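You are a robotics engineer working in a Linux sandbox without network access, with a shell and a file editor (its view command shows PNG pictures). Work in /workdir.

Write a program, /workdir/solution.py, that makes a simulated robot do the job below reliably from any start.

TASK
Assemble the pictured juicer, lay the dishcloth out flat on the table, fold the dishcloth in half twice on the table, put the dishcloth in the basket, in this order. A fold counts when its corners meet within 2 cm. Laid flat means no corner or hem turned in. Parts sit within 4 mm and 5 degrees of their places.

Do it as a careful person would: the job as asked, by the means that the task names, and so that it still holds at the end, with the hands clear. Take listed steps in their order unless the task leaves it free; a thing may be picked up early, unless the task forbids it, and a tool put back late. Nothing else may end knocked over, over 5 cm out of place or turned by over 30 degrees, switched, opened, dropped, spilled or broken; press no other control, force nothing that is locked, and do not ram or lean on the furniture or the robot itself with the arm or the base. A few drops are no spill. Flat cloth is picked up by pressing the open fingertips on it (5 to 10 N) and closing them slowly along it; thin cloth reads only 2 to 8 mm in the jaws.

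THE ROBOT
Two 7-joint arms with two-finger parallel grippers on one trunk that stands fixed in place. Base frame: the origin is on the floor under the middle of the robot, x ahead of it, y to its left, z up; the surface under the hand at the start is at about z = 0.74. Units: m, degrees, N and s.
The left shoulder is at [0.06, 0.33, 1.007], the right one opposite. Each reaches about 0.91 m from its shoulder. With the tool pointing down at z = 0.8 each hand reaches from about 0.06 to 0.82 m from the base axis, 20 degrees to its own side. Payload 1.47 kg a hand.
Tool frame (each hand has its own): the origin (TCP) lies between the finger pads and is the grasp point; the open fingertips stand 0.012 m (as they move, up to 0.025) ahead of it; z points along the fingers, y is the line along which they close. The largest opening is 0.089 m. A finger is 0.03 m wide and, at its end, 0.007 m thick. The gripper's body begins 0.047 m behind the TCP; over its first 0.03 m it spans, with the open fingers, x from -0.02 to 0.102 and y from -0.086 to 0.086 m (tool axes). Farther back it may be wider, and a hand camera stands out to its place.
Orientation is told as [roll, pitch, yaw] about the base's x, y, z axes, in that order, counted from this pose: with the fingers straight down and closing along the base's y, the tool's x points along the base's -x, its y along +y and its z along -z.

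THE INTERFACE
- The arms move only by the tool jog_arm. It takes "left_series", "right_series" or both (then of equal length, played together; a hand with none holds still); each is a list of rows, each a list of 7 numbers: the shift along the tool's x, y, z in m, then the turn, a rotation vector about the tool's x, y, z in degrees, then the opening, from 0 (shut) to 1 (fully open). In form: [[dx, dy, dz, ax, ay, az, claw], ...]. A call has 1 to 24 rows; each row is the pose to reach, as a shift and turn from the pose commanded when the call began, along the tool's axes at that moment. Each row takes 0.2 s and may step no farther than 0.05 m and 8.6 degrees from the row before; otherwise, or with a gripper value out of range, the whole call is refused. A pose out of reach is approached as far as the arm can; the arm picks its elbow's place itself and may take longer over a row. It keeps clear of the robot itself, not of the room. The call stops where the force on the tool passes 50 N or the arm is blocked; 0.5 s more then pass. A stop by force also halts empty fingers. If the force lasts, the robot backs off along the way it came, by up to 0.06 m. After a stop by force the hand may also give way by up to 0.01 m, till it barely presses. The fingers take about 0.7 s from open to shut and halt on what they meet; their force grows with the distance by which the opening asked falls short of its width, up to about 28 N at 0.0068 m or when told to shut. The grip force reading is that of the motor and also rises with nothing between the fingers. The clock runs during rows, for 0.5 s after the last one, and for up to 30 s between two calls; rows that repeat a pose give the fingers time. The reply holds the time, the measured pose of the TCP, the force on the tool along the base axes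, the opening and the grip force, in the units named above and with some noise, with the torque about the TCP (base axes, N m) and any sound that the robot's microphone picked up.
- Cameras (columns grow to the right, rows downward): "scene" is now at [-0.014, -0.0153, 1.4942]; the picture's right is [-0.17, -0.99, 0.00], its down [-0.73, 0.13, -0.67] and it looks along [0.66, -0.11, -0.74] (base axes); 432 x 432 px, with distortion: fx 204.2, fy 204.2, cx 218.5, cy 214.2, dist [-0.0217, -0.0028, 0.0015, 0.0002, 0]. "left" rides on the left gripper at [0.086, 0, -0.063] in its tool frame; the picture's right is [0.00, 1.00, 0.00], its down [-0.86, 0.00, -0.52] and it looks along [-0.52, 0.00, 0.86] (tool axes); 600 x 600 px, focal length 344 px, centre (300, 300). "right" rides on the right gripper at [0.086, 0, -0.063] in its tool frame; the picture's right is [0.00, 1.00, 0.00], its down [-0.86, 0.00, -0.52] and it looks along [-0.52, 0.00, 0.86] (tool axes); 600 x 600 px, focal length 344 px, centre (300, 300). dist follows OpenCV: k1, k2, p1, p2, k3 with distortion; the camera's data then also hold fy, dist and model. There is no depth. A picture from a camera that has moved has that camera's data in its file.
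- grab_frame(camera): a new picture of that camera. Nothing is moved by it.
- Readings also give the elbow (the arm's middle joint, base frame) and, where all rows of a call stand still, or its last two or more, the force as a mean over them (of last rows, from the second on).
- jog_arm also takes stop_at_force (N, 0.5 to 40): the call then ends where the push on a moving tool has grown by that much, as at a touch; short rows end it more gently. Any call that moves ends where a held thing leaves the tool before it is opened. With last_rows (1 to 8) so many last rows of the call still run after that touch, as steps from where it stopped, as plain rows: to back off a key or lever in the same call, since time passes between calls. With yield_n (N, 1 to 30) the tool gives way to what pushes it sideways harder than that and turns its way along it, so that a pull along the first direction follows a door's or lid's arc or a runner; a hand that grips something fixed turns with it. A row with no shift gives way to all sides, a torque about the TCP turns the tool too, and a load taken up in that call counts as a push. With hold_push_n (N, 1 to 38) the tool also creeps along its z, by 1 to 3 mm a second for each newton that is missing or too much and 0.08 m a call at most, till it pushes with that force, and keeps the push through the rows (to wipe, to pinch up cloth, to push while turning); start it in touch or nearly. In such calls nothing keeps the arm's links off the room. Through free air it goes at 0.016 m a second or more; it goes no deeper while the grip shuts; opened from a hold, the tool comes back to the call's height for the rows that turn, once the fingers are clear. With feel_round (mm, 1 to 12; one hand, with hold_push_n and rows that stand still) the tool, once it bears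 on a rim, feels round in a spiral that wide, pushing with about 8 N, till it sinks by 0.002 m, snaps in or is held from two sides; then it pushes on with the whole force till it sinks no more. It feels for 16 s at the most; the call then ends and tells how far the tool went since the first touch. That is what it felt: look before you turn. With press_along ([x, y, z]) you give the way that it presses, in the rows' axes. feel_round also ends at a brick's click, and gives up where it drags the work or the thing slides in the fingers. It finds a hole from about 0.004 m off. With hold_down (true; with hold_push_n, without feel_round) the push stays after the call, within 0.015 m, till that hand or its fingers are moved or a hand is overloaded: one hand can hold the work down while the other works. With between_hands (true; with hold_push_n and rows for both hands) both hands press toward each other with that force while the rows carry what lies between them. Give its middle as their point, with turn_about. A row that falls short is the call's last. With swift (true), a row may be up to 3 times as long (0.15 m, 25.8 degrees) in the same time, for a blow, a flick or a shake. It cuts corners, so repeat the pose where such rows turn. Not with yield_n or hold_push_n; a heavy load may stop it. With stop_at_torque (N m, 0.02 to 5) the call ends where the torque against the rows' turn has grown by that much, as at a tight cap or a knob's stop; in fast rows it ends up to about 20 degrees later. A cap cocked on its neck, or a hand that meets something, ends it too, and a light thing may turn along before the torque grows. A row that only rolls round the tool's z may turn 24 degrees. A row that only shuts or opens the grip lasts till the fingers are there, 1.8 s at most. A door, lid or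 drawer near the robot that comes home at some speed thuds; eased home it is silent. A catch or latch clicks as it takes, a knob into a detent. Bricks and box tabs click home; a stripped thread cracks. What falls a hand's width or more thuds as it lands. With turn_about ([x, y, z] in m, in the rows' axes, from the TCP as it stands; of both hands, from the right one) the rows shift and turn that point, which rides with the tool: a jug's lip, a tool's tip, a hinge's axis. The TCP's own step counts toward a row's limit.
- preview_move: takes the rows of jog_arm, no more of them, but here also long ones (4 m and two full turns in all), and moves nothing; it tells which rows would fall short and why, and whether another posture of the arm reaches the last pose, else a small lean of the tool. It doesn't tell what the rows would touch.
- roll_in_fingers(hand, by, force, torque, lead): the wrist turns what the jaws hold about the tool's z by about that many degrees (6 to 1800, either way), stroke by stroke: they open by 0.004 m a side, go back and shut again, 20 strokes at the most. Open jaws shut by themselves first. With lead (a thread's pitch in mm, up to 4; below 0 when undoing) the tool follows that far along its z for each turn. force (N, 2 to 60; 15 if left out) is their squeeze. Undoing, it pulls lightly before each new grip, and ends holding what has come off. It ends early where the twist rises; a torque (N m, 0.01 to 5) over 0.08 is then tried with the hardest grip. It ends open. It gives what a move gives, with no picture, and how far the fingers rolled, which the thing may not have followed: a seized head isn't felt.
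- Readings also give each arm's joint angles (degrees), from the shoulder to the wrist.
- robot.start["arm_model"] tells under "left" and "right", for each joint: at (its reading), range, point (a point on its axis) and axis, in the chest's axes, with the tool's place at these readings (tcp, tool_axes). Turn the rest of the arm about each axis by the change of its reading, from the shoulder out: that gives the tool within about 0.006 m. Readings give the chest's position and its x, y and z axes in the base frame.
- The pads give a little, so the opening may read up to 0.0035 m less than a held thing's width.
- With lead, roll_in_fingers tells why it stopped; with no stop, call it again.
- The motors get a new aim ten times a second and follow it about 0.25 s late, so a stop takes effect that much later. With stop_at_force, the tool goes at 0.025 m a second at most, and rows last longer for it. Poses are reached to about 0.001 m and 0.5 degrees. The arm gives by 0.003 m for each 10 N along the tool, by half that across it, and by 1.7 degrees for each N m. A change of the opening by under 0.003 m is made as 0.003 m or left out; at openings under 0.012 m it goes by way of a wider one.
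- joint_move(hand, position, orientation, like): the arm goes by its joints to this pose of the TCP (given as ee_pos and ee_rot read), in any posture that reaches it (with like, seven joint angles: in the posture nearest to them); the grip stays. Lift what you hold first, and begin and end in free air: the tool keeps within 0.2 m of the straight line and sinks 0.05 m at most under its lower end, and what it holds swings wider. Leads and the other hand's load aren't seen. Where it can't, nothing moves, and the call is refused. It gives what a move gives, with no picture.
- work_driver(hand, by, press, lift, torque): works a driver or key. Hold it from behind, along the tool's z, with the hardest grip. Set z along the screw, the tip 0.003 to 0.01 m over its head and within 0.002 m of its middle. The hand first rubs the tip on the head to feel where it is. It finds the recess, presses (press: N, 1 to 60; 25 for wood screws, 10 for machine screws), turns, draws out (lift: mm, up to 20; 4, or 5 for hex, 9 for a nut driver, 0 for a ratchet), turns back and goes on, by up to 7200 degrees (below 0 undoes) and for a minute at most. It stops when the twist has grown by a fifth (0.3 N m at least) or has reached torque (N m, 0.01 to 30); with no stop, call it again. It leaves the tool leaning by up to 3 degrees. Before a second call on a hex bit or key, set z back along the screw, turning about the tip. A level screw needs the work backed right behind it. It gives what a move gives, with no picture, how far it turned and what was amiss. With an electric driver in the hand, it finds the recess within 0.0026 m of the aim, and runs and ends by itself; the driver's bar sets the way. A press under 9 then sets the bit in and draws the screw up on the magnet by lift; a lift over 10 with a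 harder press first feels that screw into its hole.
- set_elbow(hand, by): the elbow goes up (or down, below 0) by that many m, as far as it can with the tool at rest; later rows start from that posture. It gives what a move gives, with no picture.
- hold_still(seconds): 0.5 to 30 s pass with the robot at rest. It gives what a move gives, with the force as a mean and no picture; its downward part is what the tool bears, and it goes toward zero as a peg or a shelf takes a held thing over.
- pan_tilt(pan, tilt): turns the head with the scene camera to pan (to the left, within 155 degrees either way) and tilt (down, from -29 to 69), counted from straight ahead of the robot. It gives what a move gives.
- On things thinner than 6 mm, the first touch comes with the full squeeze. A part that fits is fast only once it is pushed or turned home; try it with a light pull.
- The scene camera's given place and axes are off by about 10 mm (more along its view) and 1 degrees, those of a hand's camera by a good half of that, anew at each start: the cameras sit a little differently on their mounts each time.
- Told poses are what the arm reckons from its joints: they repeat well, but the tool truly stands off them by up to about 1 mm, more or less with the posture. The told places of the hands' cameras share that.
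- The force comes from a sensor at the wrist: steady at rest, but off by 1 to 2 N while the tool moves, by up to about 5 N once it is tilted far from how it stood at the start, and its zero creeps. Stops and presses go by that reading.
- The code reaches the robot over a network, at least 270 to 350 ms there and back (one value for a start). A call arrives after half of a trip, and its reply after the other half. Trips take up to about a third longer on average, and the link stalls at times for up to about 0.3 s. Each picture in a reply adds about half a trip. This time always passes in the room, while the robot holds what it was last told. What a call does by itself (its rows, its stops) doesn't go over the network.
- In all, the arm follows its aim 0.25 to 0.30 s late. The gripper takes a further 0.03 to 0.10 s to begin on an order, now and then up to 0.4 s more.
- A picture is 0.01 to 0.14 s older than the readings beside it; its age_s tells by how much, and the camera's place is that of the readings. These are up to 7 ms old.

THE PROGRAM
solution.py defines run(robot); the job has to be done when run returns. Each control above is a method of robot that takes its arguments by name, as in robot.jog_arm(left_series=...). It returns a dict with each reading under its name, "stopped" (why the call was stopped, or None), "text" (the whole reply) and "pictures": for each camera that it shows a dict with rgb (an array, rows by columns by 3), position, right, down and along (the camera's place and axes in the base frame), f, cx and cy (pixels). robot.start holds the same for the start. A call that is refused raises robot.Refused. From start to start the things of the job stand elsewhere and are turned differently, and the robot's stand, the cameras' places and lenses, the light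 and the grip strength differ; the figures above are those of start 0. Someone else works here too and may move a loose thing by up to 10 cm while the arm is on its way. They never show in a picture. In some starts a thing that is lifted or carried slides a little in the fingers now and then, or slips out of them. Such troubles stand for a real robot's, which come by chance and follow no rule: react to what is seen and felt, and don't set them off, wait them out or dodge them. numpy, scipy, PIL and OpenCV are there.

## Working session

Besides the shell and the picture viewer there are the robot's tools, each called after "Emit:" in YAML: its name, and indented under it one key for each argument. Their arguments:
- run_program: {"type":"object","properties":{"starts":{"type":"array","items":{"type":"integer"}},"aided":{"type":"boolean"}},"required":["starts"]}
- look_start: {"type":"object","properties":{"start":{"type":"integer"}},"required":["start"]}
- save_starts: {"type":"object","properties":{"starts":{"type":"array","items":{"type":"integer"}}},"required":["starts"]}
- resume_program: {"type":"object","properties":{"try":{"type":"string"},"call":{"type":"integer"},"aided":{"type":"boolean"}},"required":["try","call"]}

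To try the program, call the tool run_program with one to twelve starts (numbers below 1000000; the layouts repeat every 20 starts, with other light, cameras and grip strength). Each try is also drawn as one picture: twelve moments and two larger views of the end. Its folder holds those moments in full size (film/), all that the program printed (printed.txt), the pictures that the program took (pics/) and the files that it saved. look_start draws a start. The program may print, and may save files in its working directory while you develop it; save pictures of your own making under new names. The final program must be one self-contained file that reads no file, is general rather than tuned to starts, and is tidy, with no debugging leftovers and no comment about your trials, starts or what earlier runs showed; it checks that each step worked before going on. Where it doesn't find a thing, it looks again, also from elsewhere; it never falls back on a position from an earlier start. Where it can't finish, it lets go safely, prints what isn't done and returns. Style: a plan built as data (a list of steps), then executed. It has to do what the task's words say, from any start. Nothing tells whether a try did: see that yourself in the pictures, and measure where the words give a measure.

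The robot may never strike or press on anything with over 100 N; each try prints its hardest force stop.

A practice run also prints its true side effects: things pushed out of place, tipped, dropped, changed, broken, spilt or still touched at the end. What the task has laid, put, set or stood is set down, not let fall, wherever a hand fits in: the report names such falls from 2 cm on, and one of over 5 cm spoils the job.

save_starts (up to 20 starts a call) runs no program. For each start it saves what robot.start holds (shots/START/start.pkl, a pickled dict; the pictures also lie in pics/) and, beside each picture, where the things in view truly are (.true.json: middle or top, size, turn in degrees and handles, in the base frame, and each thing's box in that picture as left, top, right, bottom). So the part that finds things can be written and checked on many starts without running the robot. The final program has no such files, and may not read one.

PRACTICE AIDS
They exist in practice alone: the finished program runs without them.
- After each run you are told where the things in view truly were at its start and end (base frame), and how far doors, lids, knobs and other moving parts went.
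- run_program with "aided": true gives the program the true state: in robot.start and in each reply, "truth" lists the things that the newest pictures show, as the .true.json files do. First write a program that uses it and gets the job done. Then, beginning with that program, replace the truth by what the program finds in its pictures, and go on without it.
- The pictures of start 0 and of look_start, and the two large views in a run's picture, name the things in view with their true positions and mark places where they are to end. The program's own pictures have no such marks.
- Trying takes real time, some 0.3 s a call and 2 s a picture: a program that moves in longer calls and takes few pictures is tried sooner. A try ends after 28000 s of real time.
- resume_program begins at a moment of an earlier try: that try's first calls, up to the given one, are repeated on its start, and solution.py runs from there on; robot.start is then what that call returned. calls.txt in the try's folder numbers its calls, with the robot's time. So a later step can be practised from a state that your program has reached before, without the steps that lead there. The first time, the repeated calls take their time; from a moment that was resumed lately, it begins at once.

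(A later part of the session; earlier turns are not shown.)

```bash
cd /workdir && sed -n 1,430p src/e_cloth.py
```

```text
# ---------------------------------------------------------------- handling the cloth

PINCH_OPENING = 0.042
PINCH_FORCE = 8
PINCH_PITCHES = (0, 6, -6, 12, -12, 18, -18)
PINCH_DEPTHS = (-0.005, 0.002)
CORNER_INSETS = (0.011, 0.024, 0.04, 0.055)
FLAP = PINCH_OPENING + PINCH_DEPTHS[0]
JUICER_SHAPE = ((0.095, TABLE + 0.11), (0.068, TABLE + 0.15), (0.03, TABLE + 0.18))
SHELF_FRONT = 0.27
HANG_HEIGHT = TABLE + 0.39
TRAILS = {"left": ((0.15, -0.27), (0.15, -0.03)), "right": ((0.15, -0.43), (0.15, -0.03))}
RIDGE_INSET = 0.016
RIDGE_RISE = ((-0.03, 0.056), (-0.06, 0.104), (-0.09, 0.136), (-0.12, 0.147))
RIDGE_FALL = ((-0.075, 0.13), (-0.035, 0.102), (-0.005, 0.065), (0.015, 0.028), (0.025, 0.012))
SLIDE_OPENING = 0.05
SLIDE_INSET = 0.095
BESIDE_BASE = -0.53
OVERHANG = 0.027
SCOOP_LEAN = 45
SCOOP_PATH = ((-0.06, 0.03), (-0.06, -0.04), (-0.007, -0.04), (-0.006, 0.0))


@dataclass(frozen=True)
class Pinch:
    """The open hand's pose on the cloth, and how it shifts as the fingers shut."""
    tool: np.ndarray
    draw: np.ndarray


def hem_pinch(hem, inward, yaw, depth, pitch):
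    """A pinch that draws the outer finger in from `depth` inside a hem, at a yaw near the given one."""
    yaw += wrap(bearing(across(inward)) - yaw, 180)
    tool = tips_at(hem + (depth + PINCH_OPENING / 2) * inward, TABLE + FINGER_WIDTH / 2 * abs(toward(pitch)[1]),
                   yaw, pitch * toward(yaw) + 2 * inward, PINCH_OPENING)
    return Pinch(tool, PINCH_OPENING / 2 * inward)


def tips_of(tool, opening=0.0):
    """A tool's pose, moved to the middle between its fingertips."""
    return tool + np.r_[tip_ahead(opening) * axes_of(tool)[:, 2], 0, 0, 0]


def laying_curve(drop, room, power=1.4):
    """How far back and how high a hand passes so that hanging cloth comes to lie behind it.

    What `room` there is beyond the cloth's `drop` goes into drawing it along, first and last.
    """
    angles, last = np.linspace(0, math.pi / 2, 15), np.clip((room - drop) / 2, 0, 0.025)
    run = min(room, drop)
    curve = np.c_[last + run * (1 - np.sin(angles) ** (2 / power)), (drop - 0.02) * np.cos(angles) ** (2 / power)]
    return np.vstack([(room, curve[0, 1]), curve, (0, 0)])


class Cloth:
    """The dishcloth, its basket, and both hands' work on them."""

    def __init__(self, body, juicer):
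        self.body, self.juicer = body, juicer
        self.outline = self.basket = self.edge = self.end = None
        self.pinches, self.tried = {}, []

    # Looking

    def search(self):
        """Find the cloth, the basket and the table's near right corner from high above."""
        self.body.park("left")
        views = survey(self.body, "right", CLOTH_SURVEY)
        self.basket = find_basket(views, (0.75, -0.3), (0.22, 0.25))
        self.edge, self.end = table_corner(views)
        log("table", self.edge, self.end)
        self.outline = Outline(views, (0.45, -0.3), step=0.002)

    def views_of(self, xy, *stations):
        """Pictures by the right hand from stations (shift, slant), with the left hand out of the way."""
        if self.body.aim["left"][1] < 0.3:
            self.body.park("left")
        tools = [viewpoint(np.r_[xy + shift, TABLE], 0.46, 180, slant) for shift, slant in stations]
        return self.body.survey("right", map(self.body.arms["right"].nearest, tools))

    def look(self):
        """Measure the cloth's outline from two sides; look farther afield if it is not to be seen."""
        for _ in range(3):
            views = self.views_of(self.outline.centre, ((-0.1, -0.08), 15), ((-0.1, 0.08), 31))
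            try:
                self.outline = Outline(views, self.outline.centre)
            except Trouble:
                self.search()
                continue
            log("look", SPY.outline(self.outline))
            if self.outline.whole:
                return self.outline
        raise Trouble("the dishcloth is not to be seen as a whole")

    def basket_views(self):
        return self.views_of(self.basket.centre, ((0, -0.08), -10), ((0, 0.08), -15))

    def corner_below(self, hand, corner):
        """A corner as the hovering hand sees it, or None if it is no longer about there."""
        try:
            seen = Outline([self.body.look(hand)], corner.place, half=0.1).same_as(corner)
        except Trouble:
            return None
        log("below", hand, corner.place, seen and (seen.place, round(seen.quality, 2)), SPY.cloth())
        return seen

    # Pinching

    def clearance(self, tool, opening):
        """The hand's distance from the juicer, the basket and the shelf at the table's end."""
        points = hand_points(tool, opening)
        radial = np.linalg.norm(points[:, :2] - self.juicer.seen[STAND].foot[:2], axis=1)
        gaps = [np.maximum(radial - radius, points[:, 2] - top) for radius, top in JUICER_SHAPE]
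        gaps.append(np.maximum(self.basket.distance(points[:, :2]), points[:, 2] - BASKET_RIM - 0.005))
        gaps.append(np.maximum(points[:, 1] - self.end + 0.01, self.edge + SHELF_FRONT - points[:, 0]))
        return float(np.min(gaps))

    def plan_corner(self, hand, corner, yaw, depth=PINCH_DEPTHS[0]):
        """A pinch with room and reach on that side of a corner which runs along the yaw, or None."""
        arm = self.body.arms[hand]
        hem, side = sorted((corner.onward, corner.backward), key=lambda way: -abs(way @ toward(yaw)))
        inward = across(hem) * np.sign(across(hem) @ side)
        for deeper, inset, pitch in itertools.product((0, 0.01, 0.02), CORNER_INSETS, PINCH_PITCHES):
            if pitch * toward(yaw) @ hem > 0:
                inset += 0.01  # The fingertips touch with that edge alone which is next to the corner.
            pinch = hem_pinch(corner.place + inset * hem, inward, yaw, depth + deeper, pitch)
            if (not arm.strain(pinch.tool) and not arm.strain(shifted(pinch.tool, z=0.08))
                    and self.clearance(pinch.tool, PINCH_OPENING) > 0.004 and self.body.reaches(hand, pinch.tool)):
                return pinch
        return None

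    def hover(self, hand, tool, opening=PINCH_OPENING, elbow_out=0.0):
        body, level = self.body, self.juicer.level()
        if elbow_out:
            body.swing(hand, body.arms[hand].nearest(at_height(tool, level + 0.05)), elbow_out)
        body.travel(hand, shifted(tool, z=0.08), level, opening)

    def pinch(self, pinches):
        """Press the open fingertips on the cloth and shut them slowly; tell whether they all hold it."""
        body, shares = self.body, np.r_[np.zeros(7), np.linspace(0, 1, 12)]
        self.pinches.update(pinches)
        body.follow({hand: [shifted(pinch.tool, z=0.04), shifted(pinch.tool, z=0.012)]
                     for hand, pinch in pinches.items()}, step=0.02)
        body.follow({hand: [np.r_[shifted(body.aim[hand], share * pinch.draw), (1 - share) * PINCH_OPENING]
                            for share in shares] for hand, pinch in pinches.items()},
                    wait=2, hold_push_n=PINCH_FORCE, press_along=(-UP @ axes_of(body.aim[min(pinches)])).tolist())
        for _ in range(2):
            if not body.follow({hand: [np.r_[shifted(pinch.tool, pinch.draw, 0.012), 0]]
                                for hand, pinch in pinches.items()}, wait=1):
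                break
        log("pinched", [(hand, body.width(hand)) for hand in pinches], SPY.cloth())
        if all(map(self.holds, pinches)):
            return True
        body.follow({hand: [np.r_[body.aim[hand], PINCH_OPENING]] for hand in pinches}, wait=3)
        body.follow({hand: [shifted(pinch.tool, z=0.08)] for hand, pinch in pinches.items()})
        return False

    def holds(self, hand):
        return self.body.opening[hand] == 0 and 0.0007 < self.body.width(hand) < 0.02

    def take_corner(self, hand, corner, yaw, elbow_out=0.0):
        """Look at a corner from close by and pinch it."""
        pinch, seen = self.plan_corner(hand, corner, yaw), corner
        if pinch:
            self.hover(hand, pinch.tool, elbow_out=elbow_out)
        for depth in PINCH_DEPTHS:
            seen = pinch and self.corner_below(hand, seen)
            pinch = seen and self.plan_corner(hand, seen, yaw, depth)
            if pinch and self.pinch({hand: pinch}):
                return
        raise Trouble(f"the {hand} hand has not got hold of the dishcloth")

    # Carrying

    def tips(self, hand):
        return tips_of(self.body.aim[hand])

    def holding_pose(self, hand, tips):
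        return self.body.arms[hand].leaning(tips[:2], tips[2], tips[5], tips[3:5])

    def carry(self, ways, **options):
        """Lead the fingertips that hold the cloth through poses."""
        self.body.follow({hand: [self.holding_pose(hand, tips) for tips in way] for hand, way in ways.items()},
                         **options)
        stopped = str(self.body.reading["stopped"])
        if not all(map(self.holds, ways)) or "left the tool" in stopped:
            raise Trouble("the dishcloth has slipped from a hand")
        if "blocked" in stopped or "passed its limit" in stopped:
            raise Trouble("a hand is held up with the dishcloth")

    def hem_ways(self, span, direction, middles):
        """Both hands' ways as they hold a hem that runs in a direction; one behind the other, they lean apart."""
        ways = {"left": [], "right": []}
        for *middle, z in middles:
            apart = ramp(direction, -90, -20) * ramp(z, TABLE + 0.06, TABLE + 0.28)
            near, far = (middle + side * span / 2 * toward(direction) for side in (-1, 1))
            ways["left"].append(pose(near, z, direction + 180, (0, -60 * apart * ramp(-near[1], 0.02, 0.35))))
            ways["right"].append(pose(far, z, direction + 180, (15 * apart, 30 * apart)))
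        return ways

    def smooth_out(self, outwards):
        """Let go by pressing on the table and pushing the hem outward with the leading finger."""
        body, shares = self.body, np.r_[np.zeros(4), np.linspace(0, 1, 12)]
        body.follow({hand: [np.r_[shifted(body.aim[hand], opening / 2 * way), opening]
                            for opening in shares * PINCH_OPENING] for hand, way in outwards.items()},
                    wait=1, hold_push_n=4)
        body.follow({hand: [shifted(body.aim[hand], z=0.06)] for hand in outwards}, step=0.015)
        log("released", SPY.cloth())

    def let_go(self, ways, opening, stroke=0.0):
        """Open with the trailing finger still, so that what was held tips over, and stroke that flat."""
        body = self.body
        body.follow({hand: [np.r_[shifted(body.aim[hand], shift * way), opening]
                            for shift in (opening / 2, opening / 2 + stroke)] for hand, way in ways.items()}, step=0.004)
        body.follow({hand: [shifted(body.aim[hand], z=0.06)] for hand in ways}, step=0.02)
        log("released", SPY.cloth())

    def outward(self, hand):
        """Where the side of the hand is that was outside the hem as it pinched."""
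        pinch = self.pinches[hand]
        return -toward(bearing(pinch.draw) + self.body.aim[hand][5] - pinch.tool[5])

    def put_down(self):
        """Trail what the hands still hold onto the table, and let go of it."""
        body, holding = self.body, list(filter(self.holds, HANDS))
        for hand in HANDS:
            if hand not in holding:
                body.grip(hand, max(body.opening[hand], PINCH_OPENING))
                body.park(hand)
        if len(holding) == 1 and self.tips(*holding)[2] > TABLE + 0.1:
            self.trail(*holding)
        for hand in holding:
            self.lead(hand, pose(self.tips(hand), TABLE + 0.008, body.aim[hand][5]))
        for hand in holding:
            body.grip(hand, PINCH_OPENING)
            body.move(hand, shifted(body.aim[hand], z=0.06), step=0.02)
        log("released", SPY.cloth())

    def lead(self, hand, *way):
        """Lead one hand's fingertips through poses, or as near to them as it gets."""
        self.body.move(hand, *(self.body.arms[hand].nearest(self.holding_pose(hand, tips)) for tips in way), step=0.03)

    def trail(self, hand):
        """Draw the cloth that hangs from one hand out on the table."""
        start, end = (self.place() + shift for shift in TRAILS[hand])
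        yaw, way = self.body.aim[hand][5], unit(end - start)
        self.lead(hand, *(pose(end - back * way, TABLE + 0.008 + up, yaw)
                          for back, up in laying_curve(0.4, length(end - start))))

    # Spreading

    def place(self):
        """The near left corner of the place where the cloth is to lie."""
        return np.array([self.edge + 0.012, min(self.juicer.seen[STAND].foot[1] - 0.125, -0.04)])

    def sides(self):
        """Pairs of spots that may share a hem, each with its merit."""
        corners = self.outline.corners
        for (count, first), (other, second) in itertools.permutations(enumerate(corners), 2):
            way = unit(second.place - first.place)
            facing = ramp(min(first.onward @ way, -second.backward @ way), 0.3, 0.8)
            yield first, second, facing * (1.0 if (other - count) % len(corners) == 1 else 0.5)
        for corner, sense in itertools.product(corners, (1, -1)):
            for spot in self.outline.hem_from(corner, sense):
                yield corner, spot, 0.35 * ramp(length(spot.place - corner.place), 0.05, 0.3)

    def best_side(self):
        """The two spots that most surely share a hem and that the hands can take, the left hand's first.

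        The far long hem is preferred: laid down at the near side, it is turned over and can be stroked flat.
        """
        choices = []
        for *pair, merit in self.sides():
            left, right = sorted(pair, key=lambda spot: spot.place @ toward(-45))
            places, apart = np.r_[left.place, right.place], length(left.place - right.place)
            merit *= left.quality * right.quality * ramp(apart, 0.14, 0.2) * ramp(apart, 0.45, 0.41)
            if apart > 0.33 and (self.outline.centre - left.place) @ across(right.place - left.place) < 0:
                merit *= 3
            choices.append((merit * 0.5 ** sum(length(places - each) < 0.06 for each in self.tried), left, right))
        for merit, left, right in sorted(choices, key=lambda choice: -choice[0]):
            yaw = bearing(right.place - left.place) + 180
            if merit > 0.004 and self.plan_corner("left", left, yaw) and self.plan_corner("right", right, yaw):
                log("side", round(merit, 3), left.place, left.sense, right.place, right.sense)
                self.tried.append(np.r_[left.place, right.place])
                return left, right
        return None

    def span(self):
        return length(self.tips("right")[:3] - self.tips("left")[:3])

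    def tension(self):
        """How hard the hem pulls the hands together."""
        self.body.reading = self.body.robot.hold_still(seconds=0.5)
        return (self.body.force("left") - self.body.force("right")) @ unit(
            self.tips("right")[:3] - self.tips("left")[:3]) / 2

    def hang(self, direction):
        """Lift the cloth by both hands and draw its hem taut; tell how far apart they are."""
        middle, span = np.r_[self.place() + (0.17, -0.12), HANG_HEIGHT], min(self.span() - 0.01, 0.3)
        away = (-0.05 * (self.basket.distance(self.outline.points).min() < 0.01), 0)
        self.carry({hand: [at_height(shifted(self.tips(hand), away), TABLE + up) for up in (0.03, 0.1)] + way
                    for hand, way in self.hem_ways(span, direction, [middle]).items()}, step=0.03, wait=3)
        slack = self.tension()
        log("hung", span, slack, SPY.cloth())
        for _ in range(5):
            self.carry(self.hem_ways(0.42, direction, [middle]), stop_at_force=3, step=0.01)
            pull = self.tension() - slack
            log("stretched", self.span(), pull, SPY.cloth())
            if pull > 1 or self.span() > 0.41:
                break
        return self.span() - pull / 600 - 0.002

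    def shake_out(self, left, right):
        """Take the cloth by two spots of a hem, let it hang and lay it down again."""
        direction = bearing(right.place - left.place)
        crowded = direction > -70 or length(right.place - left.place) < 0.3
        self.take_corner("right", right, direction + 180, elbow_out=0.18 * crowded)
        if crowded:
            tips = self.tips("right")
            self.carry({"right": [pose(tips, TABLE + 0.03, tips[5], (0, 30 * ramp(tips[1] - self.end, 0.1, 0.25)))]})
        self.take_corner("left", left, direction + 180)
        span = self.hang(np.clip(direction, -90, -20))
        direction, way, (long, wide) = ((0, toward(90), CLOTH_SIZE) if span < 0.31
                                        else (-90, toward(180), CLOTH_SIZE[::-1]))
        end = np.r_[self.place() + wide / 2 * toward(direction) - FLAP * way, TABLE + 0.008]
        most = long + 0.05 if direction else min(long + 0.05, end[1] - self.end - 0.1)
        for room in np.arange(most, long - 0.15, -0.01):
            middles = [end + np.r_[-back * way, up] for back, up in laying_curve(long - FLAP, room)]
            ways = self.hem_ways(span, direction, [middles[0] + 0.04 * UP, *middles])
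            if not self.body.arms["left"].strain(self.holding_pose("left", ways["left"][0])):
                break
        self.carry({hand: way[:1] for hand, way in ways.items()}, step=0.03, wait=4)
        log("over", room, SPY.cloth())
        self.carry({hand: way[1:] for hand, way in ways.items()}, step=0.045)
        log("laid", SPY.cloth())
        if direction and self.outward("right") @ way < 0:
            self.let_go(dict.fromkeys(HANDS, way), PINCH_OPENING, FLAP + 0.016)
        else:
            self.smooth_out(dict.fromkeys(HANDS, way))

    def draw_out(self):
        """Lift the cloth with the right hand, by a corner if one can be had, and trail it onto the table."""
        for corner in sorted(self.outline.corners, key=lambda corner: -corner.quality):
            yaw = 180 + wrap(bearing(corner.onward), 180)
            if self.plan_corner("right", corner, yaw):
                log("draw", corner.place)
                self.take_corner("right", corner, yaw)
                self.carry({"right": [at_height(self.tips("right"), HANG_HEIGHT)]}, step=0.03)
                return self.put_down()
        raise Trouble("no corner of the dishcloth can be taken")

    def make_room(self):
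        """Look at the basket, and slide it back as far as it stands in the flat cloth's place."""
        self.basket = find_basket(self.basket_views(), self.basket.centre, 0.13)
        lack = self.place()[0] + CLOTH_SIZE[1] + 0.03 - self.basket.front()
        if lack > 0.015:
            log("nudge", lack)
            tool = tips_at(self.basket.centre, BASKET_FLOOR, self.basket.yaw + 270, opening=0.08)
            self.hover("right", tool, 0.08)
            self.drag(tool, [pose((lack, 0), 0, 0)], PINCH_FORCE)
            self.basket = find_basket(self.basket_views(), self.basket.centre, 0.13)

    def spread(self):
        """Shake the cloth out until it is seen to lie flat."""
        self.look()
        for _ in range(14):
            side = self.best_side()
            try:
                self.shake_out(*side) if side else self.draw_out()
            except Trouble:
                log("SLIP", sys.exc_info()[1])
                self.put_down()
            self.make_room()
            outline = self.look()
            if outline.is_rectangle(CLOTH_SIZE, 0.014, 0.01) and min(corner.quality for corner in outline.quad) > 0.4:
                return
        raise Trouble("the dishcloth does not lie flat")

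    # Folding

    def fold_lengthwise(self):
        """Pinch up the middle line with both hands, let the halves hang and lay them down together."""
        left, right = self.outline.ends(toward(-90))
        along = unit(right - left)
        away, yaw = across(along), bearing(-along)
        spots = {"right": right - RIDGE_INSET * along, "left": left + RIDGE_INSET * along}
        pinches = {hand: Pinch(tips_at(spot, TABLE, yaw, opening=PINCH_OPENING), np.zeros(2))
                   for hand, spot in spots.items()}
        for hand, pinch in pinches.items():
            if self.clearance(pinch.tool, PINCH_OPENING) < 0.004:
                raise Trouble("there is no room beside the dishcloth")
            self.hover(hand, pinch.tool)
            if not self.outline.shows_in(self.body.look(hand)):
                raise Trouble("the dishcloth has moved")
        if not self.pinch(pinches):
            raise Trouble("the hands have not got hold of the dishcloth")
        for path, step, wait in ((RIDGE_RISE, 0.02, 5), (RIDGE_FALL, 0.0495, 1)):
            self.carry({hand: [pose(spot + out * away, TABLE + up, yaw) for out, up in path]
                        for hand, spot in spots.items()}, step=step, wait=wait)
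            log("ridge", SPY.cloth())
        self.let_go(dict.fromkeys(HANDS, away), 0.03, 0.026)
        if not self.look().is_rectangle(CLOTH_SIZE / (1, 2), (0.016, 0.014), (0.012, 0.008)):
            raise Trouble("the corners of the first fold do not meet")

    def drag(self, tool, shifts, force):
        """Press the right hand's fingertips down at a pose and take along what lies under them."""
        body = self.body
        body.move("right", shifted(tool, z=0.008), step=0.02)
        body.move("right", body.aim["right"], wait=9, hold_push_n=force)
        body.move("right", *(body.aim["right"] + shift for shift in shifts), step=0.012, hold_push_n=force)
        body.move("right", shifted(body.aim["right"], z=0.06))

    def slide(self, end, way, goal, goal_way):
        """Press on the folded cloth behind an end that points some way, and lead that end to a goal."""
        body, path = self.body, []
        start, stop = end - SLIDE_INSET * way, goal - SLIDE_INSET * goal_way
        twist = wrap(bearing(goal_way) - bearing(way))
        tool = tips_at(start, TABLE + 0.004, 90 + wrap(bearing(goal_way), 180) - twist, opening=SLIDE_OPENING)
        self.hover("right", tool, SLIDE_OPENING)
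        if not self.outline.shows_in(body.look("right")):
            raise Trouble("the dishcloth has moved")
        for share in np.linspace(0, 1, 9)[1:]:
            place = start + share * (stop - start)
            rim = place + (self.outline.points - start) @ turn(-share * twist * UP)[:2, :2]
            back = sum(self.basket.distance(rim - (each, 0)).min() < 0.003 for each in np.arange(10) * 0.003) * 0.003
            path.append(pose(place - start - (back, 0), 0, share * twist))
        self.drag(tool, path, 4)
        log("slid", SPY.cloth())
```

```bash
cd /workdir && sed -n 430,540p src/e_cloth.py; cat src/f_plan.py; cat dev/build.sh; cat dev/hook.py; cat dev/x3.py; cat dev/x12.py; cat dev/res.sh; cat dev/ed.py
```

```text
        log("slid", SPY.cloth())

    def turn_to_edge(self):
        """Turn the strip until it lies straight, with its right end at the table's edge beside the base."""
        tail, head = self.outline.ends(toward(-90))
        long, goal = length(head - tail), np.array([self.edge - 0.008, max(BESIDE_BASE, self.end + 0.083)])
        lane = unit((long, max(goal[1], self.end + 0.11) - goal[1]))
        self.slide(head, unit(head - tail), goal - 0.01 * lane, -lane)
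        self.outline.centre = goal + (long / 2, 0.03)
        for attempt in range(3):
            far_right, far_left = (corner.place for corner in self.look().quad[2:])
            if attempt and self.outline.is_rectangle((CLOTH_SIZE[1] / 2, long), 0.016, 0.012):
                return
            self.slide((far_left + far_right) / 2, across(unit(far_right - far_left)), goal + long * lane, lane)
        raise Trouble("the dishcloth does not lie straight at the table's edge")

    def jut_out(self):
        """Pull the near end over the table's edge; tell where the two ends are then."""
        tail, head = self.outline.ends(toward(180))
        way = unit(head - tail)
        shift = way * (self.edge - OVERHANG - head[0]) / way[0]
        self.slide(head, way, head + shift, way)
        log("jut", tail + shift, head + shift)
        return tail + shift, head + shift

    def scoop(self, tail, head):
        """Take the end that juts out between the fingers, from below and above; tell how deep they hold it."""
        body, inward = self.body, unit(tail - head)
        brink = head + inward * (self.edge - head[0]) / inward[0]

        def jaws(low, opening):
            onward, up = low + opening / 2 * toward(SCOOP_LEAN)
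            return np.r_[tips_at(brink + onward * inward, TABLE + up, bearing(inward) + 90, SCOOP_LEAN * inward,
                                 opening), opening]

        way = [jaws(low, 0.085) for low in SCOOP_PATH]
        body.travel("right", way[0][:6], TABLE + 0.16, 0.085)
        SPY.snap()
        if body.move("right", *way[1:], step=0.012):
            body.move("right", *way[1::-1], step=0.012)
            raise Trouble("the right hand is held up at the table's edge")
        body.move("right", *(jaws(SCOOP_PATH[-1], opening) for opening in np.linspace(0.085, 0, 10)), wait=3)
        log("scooped", body.width("right"), SPY.cloth())
        SPY.snap()
        if not self.holds("right"):
            raise Trouble("the right hand has not got hold of the dishcloth")
        return length(brink - head) + SCOOP_PATH[-1][0]

    def fold_across(self):
        """Take one end at the table's edge and lay it over onto the other."""
        self.turn_to_edge()
        tail, head = self.jut_out()
        depth, inward = self.scoop(tail, head), unit(tail - head)
        start = self.tips("right")
        end = pose(tail - (depth - 0.002) * inward - 0.004 * across(inward), TABLE + 0.01, start[5], -15 * inward)
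        self.carry({"right": [shifted(start + share * (end - start), z=0.12 * math.sin(share * math.pi) ** 0.8)
                              for share in (1 - np.cos(np.linspace(0, 3.14, 15)[1:])) / 2]}, step=0.02, wait=1)
        log("over", SPY.cloth())
        SPY.snap()
        self.let_go({"right": inward}, PINCH_OPENING)
        SPY.snap()
        self.outline.centre = (3 * tail + head) / 4
        if not self.look().is_rectangle(CLOTH_SIZE[::-1] / 2, (0.014, 0.016), (0.014, 0.008)):
            raise Trouble("the corners of the second fold do not meet")

    # Stowing

    def basket_way(self, depth):
        """Poses that trail the hanging cloth over the basket's right end, pitched no more than the reach needs."""
        drop, arm = CLOTH_SIZE[0] / 2 - depth, self.body.arms["right"]
        for pitch in range(0, 42, 3):
            lengthwise, way = (toward(self.basket.yaw + 180 - angle) for angle in (0, pitch))
            end = self.basket.centre + (0.076 - depth) * lengthwise - (pitch / 2000, 0)
            hang = drop * toward(pitch)[0] + CLOTH_SIZE[1] / 4 * toward(pitch)[1]
            poses = [pose(end - back * way, BASKET_FLOOR + 0.015 + up, bearing(way) + 90, -pitch * across(way))
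                     for back, up in laying_curve(hang + 0.004, 0.225)]
            poses[:1] = [shifted(poses[0], -0.02 * way, 0.05), poses[0]]
            if not any(arm.strain(tips_at(tips, tips[2], tips[5], tips[3:5])) for tips in poses):
                break
        log("basket way", pitch)
        return poses, way

    def stow(self):
        """Take the folded cloth by its creased end and lay it in the basket, trailing it over the rim."""
        self.basket = find_basket(self.basket_views(), self.basket.centre, 0.13)
        laying, way = self.basket_way(self.scoop(*self.jut_out()))
        start, rise = self.tips("right"), laying[0][2] - TABLE
        lifting = [pose(start[:2] + (back, 0), start[2] + up, start[5], start[3:5] * (1 - up / rise))
                   for back, up in laying_curve(rise, 0.13)[::-1]]
        self.carry({"right": [*lifting, laying[0]]}, step=0.02, wait=3)
        log("over", SPY.cloth())
        SPY.snap()
        self.carry({"right": laying[1:]}, step=0.03)
        SPY.snap()
        self.let_go({"right": way}, 0.03, 0.01)
        SPY.snap()
        views = self.basket_views()
        self.basket, self.outline = find_basket(views, self.basket.centre, 0.05), Outline(views, self.basket.centre)
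        log("look", SPY.outline(self.outline))
        log("stowed", self.basket.distance(self.outline.points).max())
        if self.basket.distance(self.outline.points).max() > 0.01:
            raise Trouble("the dishcloth is not in the basket")


# ---------------------------------------------------------------- the plan

SPREAD = "lay the dishcloth out flat"
SETBACKS = 5


@dataclass(frozen=True)
class Step:
    """An action that raises Trouble unless it has worked, and the step to go back to in that case."""
    goal: str
    action: Callable
    back_to: str = ""


def make_plan(body, juicer, cloth):
    return [
        Step("find the juicer's parts", juicer.search),
        Step("true up the left camera", juicer.true_up),
        *(Step(f"fit the {fitting.part.name}", partial(juicer.fit, fitting)) for fitting in FITTINGS),
        Step("find the dishcloth and the basket", cloth.search),
        Step(SPREAD, cloth.spread),
        Step("fold the dishcloth once", cloth.fold_lengthwise, back_to=SPREAD),
        Step("fold the dishcloth again", cloth.fold_across, back_to=SPREAD),
        Step("put the dishcloth in the basket", cloth.stow, back_to=SPREAD),
        Step("take the hands clear", partial(body.park, "right")),
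    ]


def execute(plan, let_go):
    """Work through the steps; tell which are not done."""
    goals, count, setbacks = [step.goal for step in plan], 0, 0
    while count < len(plan):
        step = plan[count]
        try:
            log("STEP", step.goal)
            step.action()
            count += 1
        except Trouble as trouble:
            print(f"could not {step.goal}: {trouble}")
            log("TROUBLE", trouble)
            let_go()
            setbacks += 1
            if setbacks > SETBACKS:
                break
            count = goals.index(step.back_to or step.goal)
    return goals[count:]


def run(robot):
    body = Body(robot)
    juicer = Juicer(body)
    cloth = Cloth(body, juicer)
    undone = execute(make_plan(body, juicer, cloth), cloth.put_down)
    print("not done: " + "; ".join(undone) if undone else "done")
#!/bin/bash
# build.sh [experiment file]: with a file, a practice build; without, the final program
cd /workdir
if [ -n "$1" ]; then cat src/*.py dev/hook.py "$1" > solution.py; else cat src/*.py | grep -v '^ *log(' > solution.py; fi
python3 -m py_compile solution.py && rm -rf __pycache__


# ---- practice-only logging ----
import pickle, time, traceback, sys
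np.set_printoptions(precision=4, suppress=True, linewidth=200)
LOG = open("log.txt", "w", buffering=1)
NAMES={'stand':'juicer stand','cup':'juice cup','strainer':'pip strainer','sieve':'pulp sieve','lime cone':'lime cone','lemon cone':'lemon cone','dome':'dust dome','grip':'dome grip'}
def log(*a): print(' '.join(map(str,a)).replace('np.float64','').replace('array','').replace('Sighting',''), file=LOG)
class Spy:
    def __init__(s, robot):
        s._r = robot; s.start = robot.start; s.Refused = robot.Refused; s.n = 0; s.truth = {}; s.t = 0; s.hist=[]; s.t0=time.time(); s.note(robot.start)
    def note(s, r):
        for t in r.get('truth') or []: s.truth[t['name']] = t
        if r.get('truth'): s.hist.append((s.n, r['truth'], {k:v for k,v in r.items() if k.endswith(('ee_pos','ee_rot','width','time_s'))}))
    def __getattr__(s, name):
        f = getattr(s._r, name)
        def call(**kw):
            keep_state(s.n)
            try: r = f(**kw)
            except s.Refused as e:
                s.n += 1; log(f'  #{s.n} {name} REFUSED', e); raise
            s.n += 1; s.note(r); s.t = r.get('time_s', s.t)
            if name == 'grab_frame': log(f'  #{s.n} pic', kw['camera']); return r
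            hs = [h for h in HANDS if h + '_series' in kw or kw.get('hand') == h] or ['left']
            o = {k: v for k, v in kw.items() if k not in ('left_series', 'right_series', 'position', 'orientation', 'like', 'hand', 'press_along')}
            extra = [l.replace('out of reach, approached as far as the arm can', 'OOR') for l in r['text'].split('\n') if not l.startswith(('left_', 'right_', 'time_s', 'chest', 'head', 'truth')) and l.strip() and 'stops so far' not in l and 'all rows' not in l.lower() and 'joints allow' not in l]
            log(f'  #{s.n} {s.t} {name[:5]}', len(kw.get(hs[0] + '_series', [])), o or '', *[f"{h[0]} {r[h+'_ee_pos']} {r[h+'_ee_rot']} F{r.get(h+'_mean force', r[h+'_wrist_force'])} w{r[h+'_grip_width']}" for h in hs], 'STOP ' + r['stopped'].split('; the commanded')[0].replace('the force on the tool changed by as much as was asked','force') if r['stopped'] else '', ' | '.join(l for l in extra if not (r['stopped'] and l[:15] in r['stopped']))[:300], {k:v for k,v in r.items() if k not in s.start and k not in ('truth','stopped','text') and 'mean' not in k and 'allow' not in k and 'stopped' not in k and 'reach' not in k and k not in ('heard','stops so far')} or '')
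            return r
        return call
    def foot(s, part):
        t = s.truth.get(NAMES[part.name])
        if not t: return None
        c = np.array([*t['centre'][:2], t['foot_top_z'][0]])
        if part.name == 'cup': c[:2] -= 0.018 * toward(t['yaw'])
        return c, t['tilt'], t['yaw']
real_run = run
def run(robot):
    global SPY
    SPY = Spy(robot)
    try: experiment(SPY)
    except Exception:
        log(traceback.format_exc()); print(traceback.format_exc().strip().split('\n')[-1][:200])
    finally:
        keep_state(SPY.n); pickle.dump(STATES, open('states.pkl', 'wb'))
        pickle.dump(SPY.hist, open('truth.pkl', 'wb'))
        if BODIES: pickle.dump(BODIES[0].cameras, open('cameras.pkl', 'wb'))
        log('wall', round(time.time() - SPY.t0), 'sim', SPY.t)
BODIES = []
_init = Body.__init__
def _init2(self, robot): _init(self, robot); BODIES.append(self)
Body.__init__ = _init2
def _cloth(s):
    t = s.truth.get('dishcloth')
    return t and ('CLOTH', t['own_corners'], t['lies_open'], t['top_z'])
def _outline(s, o):
    return ('OUT area %.4f whole %d size %.3f %.3f' % (o.area, o.whole, *o.size), [(*np.round(c.place, 3).tolist(), round(float(c.quality), 2)) for c in o.corners], s.cloth())
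Spy.cloth, Spy.outline = _cloth, _outline
def fake_juicer(robot, b):
    J = Juicer(b); t = robot.truth['juicer stand']
    J.seen[STAND] = Sighting(np.r_[t['centre'][:2], TABLE]); J.level = lambda: 0.973
    return J
STANDS = [[0.383, -0.042], [0.458, 0.15], [0.43, 0.047], [0.431, 0.0], [0.409, 0.132], [0.329, 0.007], [0.442, -0.045], [0.309, -0.029], [0.386, 0.048], [0.295, 0.149], [0.317, 0.143], [0.308, -0.037], [0.337, -0.003], [0.338, 0.189], [0.407, -0.016], [0.445, 0.125], [0.491, 0.149], [0.384, 0.125], [0.344, 0.033], [0.413, 0.077]]
def layout_index(robot):
    return int(np.argmin(np.linalg.norm(np.array(STANDS) - robot.truth['juicer stand']['centre'][:2], axis=1)))
def real_juicer(robot, b):
    J = Juicer(b); J.search(); J.true_up(); J.level = lambda: 0.973
    return J
STATES = {}; LIVE = {}
def _track(cls):
    init = cls.__init__
    def init2(self, *a): init(self, *a); LIVE[cls.__name__] = self
    cls.__init__ = init2
for _c in (Body, Juicer, Cloth): _track(_c)
def _plain(v):
    if isinstance(v, dict): return ('dict', [(_plain(k), _plain(x)) for k, x in v.items()])
    if isinstance(v, (list, tuple)): return (type(v).__name__, [_plain(x) for x in v])
    if isinstance(v, Part): return ('part', v.name)
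    if isinstance(v, (Arm, Sighting, Outline, Corner, Basket, Pinch)): return ('obj', type(v).__name__, _plain(dict(v.__dict__)))
    return ('raw', v)
def _live(v):
    if v[0] == 'dict': return {_live(k): _live(x) for k, x in v[1]}
    if v[0] in ('list', 'tuple'): return {'list': list, 'tuple': tuple}[v[0]](map(_live, v[1]))
    if v[0] == 'part': return next(p for p in PARTS if p.name == v[1])
    if v[0] == 'obj': o = object.__new__(globals()[v[1]]); o.__dict__.update(_live(v[2])); return o
    return v[1]
def keep_state(n):
    STATES[n] = pickle.dumps({k: _plain({a: x for a, x in o.__dict__.items() if not callable(x) and a not in ('robot', 'body', 'juicer', 'views', 'level', 'reading')}) for k, o in LIVE.items()})
def restored(robot):
    import base64, zlib
    n, blob = pickle.loads(zlib.decompress(base64.b64decode(STATE))); st = pickle.loads(blob); robot.n = n
    b, J, C = (object.__new__(c) for c in (Body, Juicer, Cloth))
    for o in (b, J, C): o.__dict__.update(_live(st[type(o).__name__])); LIVE[type(o).__name__] = o
    b.robot, b.reading, J.body, J.views, C.body, C.juicer = robot, robot.start, b, [], b, J
    if len(J.stack) < 8: J.level = lambda: 0.973
    BODIES.append(b)
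    return b, J, C
SNAP = []
def _snap(s):
    for cam in SNAP: s.grab_frame(camera=cam)
Spy.snap = _snap
def true_corners(): return np.array(SPY.truth['dishcloth']['own_corners'])
def try_pinch(b, C, hand, spot, inward, yaw, inner, opening, lean, force, steps=12):
    yaw = yaw + wrap(bearing(across(inward)) - yaw, 180)
    tool = tips_at(spot + (inner - opening / 2) * inward, TABLE + 0.0006, yaw, lean * inward, opening)
    b.move(hand, np.r_[shifted(tool, z=0.04), opening], shifted(tool, z=0.012), step=0.02, wait=1)
    shares = np.r_[np.zeros(7), np.linspace(0, 1, steps)]
    C.rub(hand, b.aim[hand], np.outer(shares, opening / 2 * inward), opening * (1 - shares), force)
    lifted = shifted(tool, opening / 2 * inward, 0.012)
    for _ in range(2):
        if not b.move(hand, np.r_[lifted, 0], wait=1): break
    C.pinches[hand] = Pinch(tips_at(spot + (inner - PINCH_OPENING / 2) * inward, TABLE, yaw, (0, 0), PINCH_OPENING), inward, spot)
    return lifted
def experiment(robot):
    global SETBACKS
    SETBACKS = 1; SNAP.append('right')
    b = Body(robot); J = real_juicer(robot, b); C = Cloth(b, J)
    shake = C.shake_out; rounds = []
    def limited(*a):
        rounds.append(1)
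        if len(rounds) > 6: raise RuntimeError('rounds')
        shake(*a)
    C.shake_out = limited
    print(execute(make_plan(b, J, C)[9:], C.put_down), len(rounds))
def experiment(robot):
    global SETBACKS
    SETBACKS = 0; SNAP.append('right')
    b, J, C = restored(robot)
    plan = make_plan(b, J, C)
    print(execute([Step(s.goal, s.action) for s in plan[FIRST:]], lambda: None))
FIRST = 11
#!/bin/bash
# res.sh EXPERIMENT RUN START CALL: practice build that begins from the saved state after that call (log numbering); prints the call to resume from
cd /workdir; dev/build.sh $1 && python3 - $2 $3 $4 <<'PY' >> solution.py
import sys,pickle,zlib,base64,re
d=f'runs/{int(sys.argv[1]):03d}_start{sys.argv[2]}'; S=pickle.load(open(d+'/states.pkl','rb')); n=int(sys.argv[3])
ref=sum(1 for l in open(d+'/log.txt') if (m:=re.match(r'  #(\d+) \S+ REFUSED',l)) and int(m[1])<=n)
print('STATE =',base64.b64encode(zlib.compress(pickle.dumps((n-ref,S[n])))))
print(d,'call',n-ref,file=sys.stderr)
PY
class Ed:
    def __init__(s,f): s.f='/workdir/'+f; s.s=open(s.f).read()
    def between(s,a,b):
        assert s.s.count(a)==1,(s.s.count(a),a); i=s.s.index(a); return s.s[i:s.s.index(b,i)] if b else s.s[i:]
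    def rep(s,old,new):
        assert s.s.count(old)==1,(s.s.count(old),old[:70]); s.s=s.s.replace(old,new); open(s.f,'w').write(s.s)
    def cut(s,a,b,new): s.rep(s.between(a,b),new)
```

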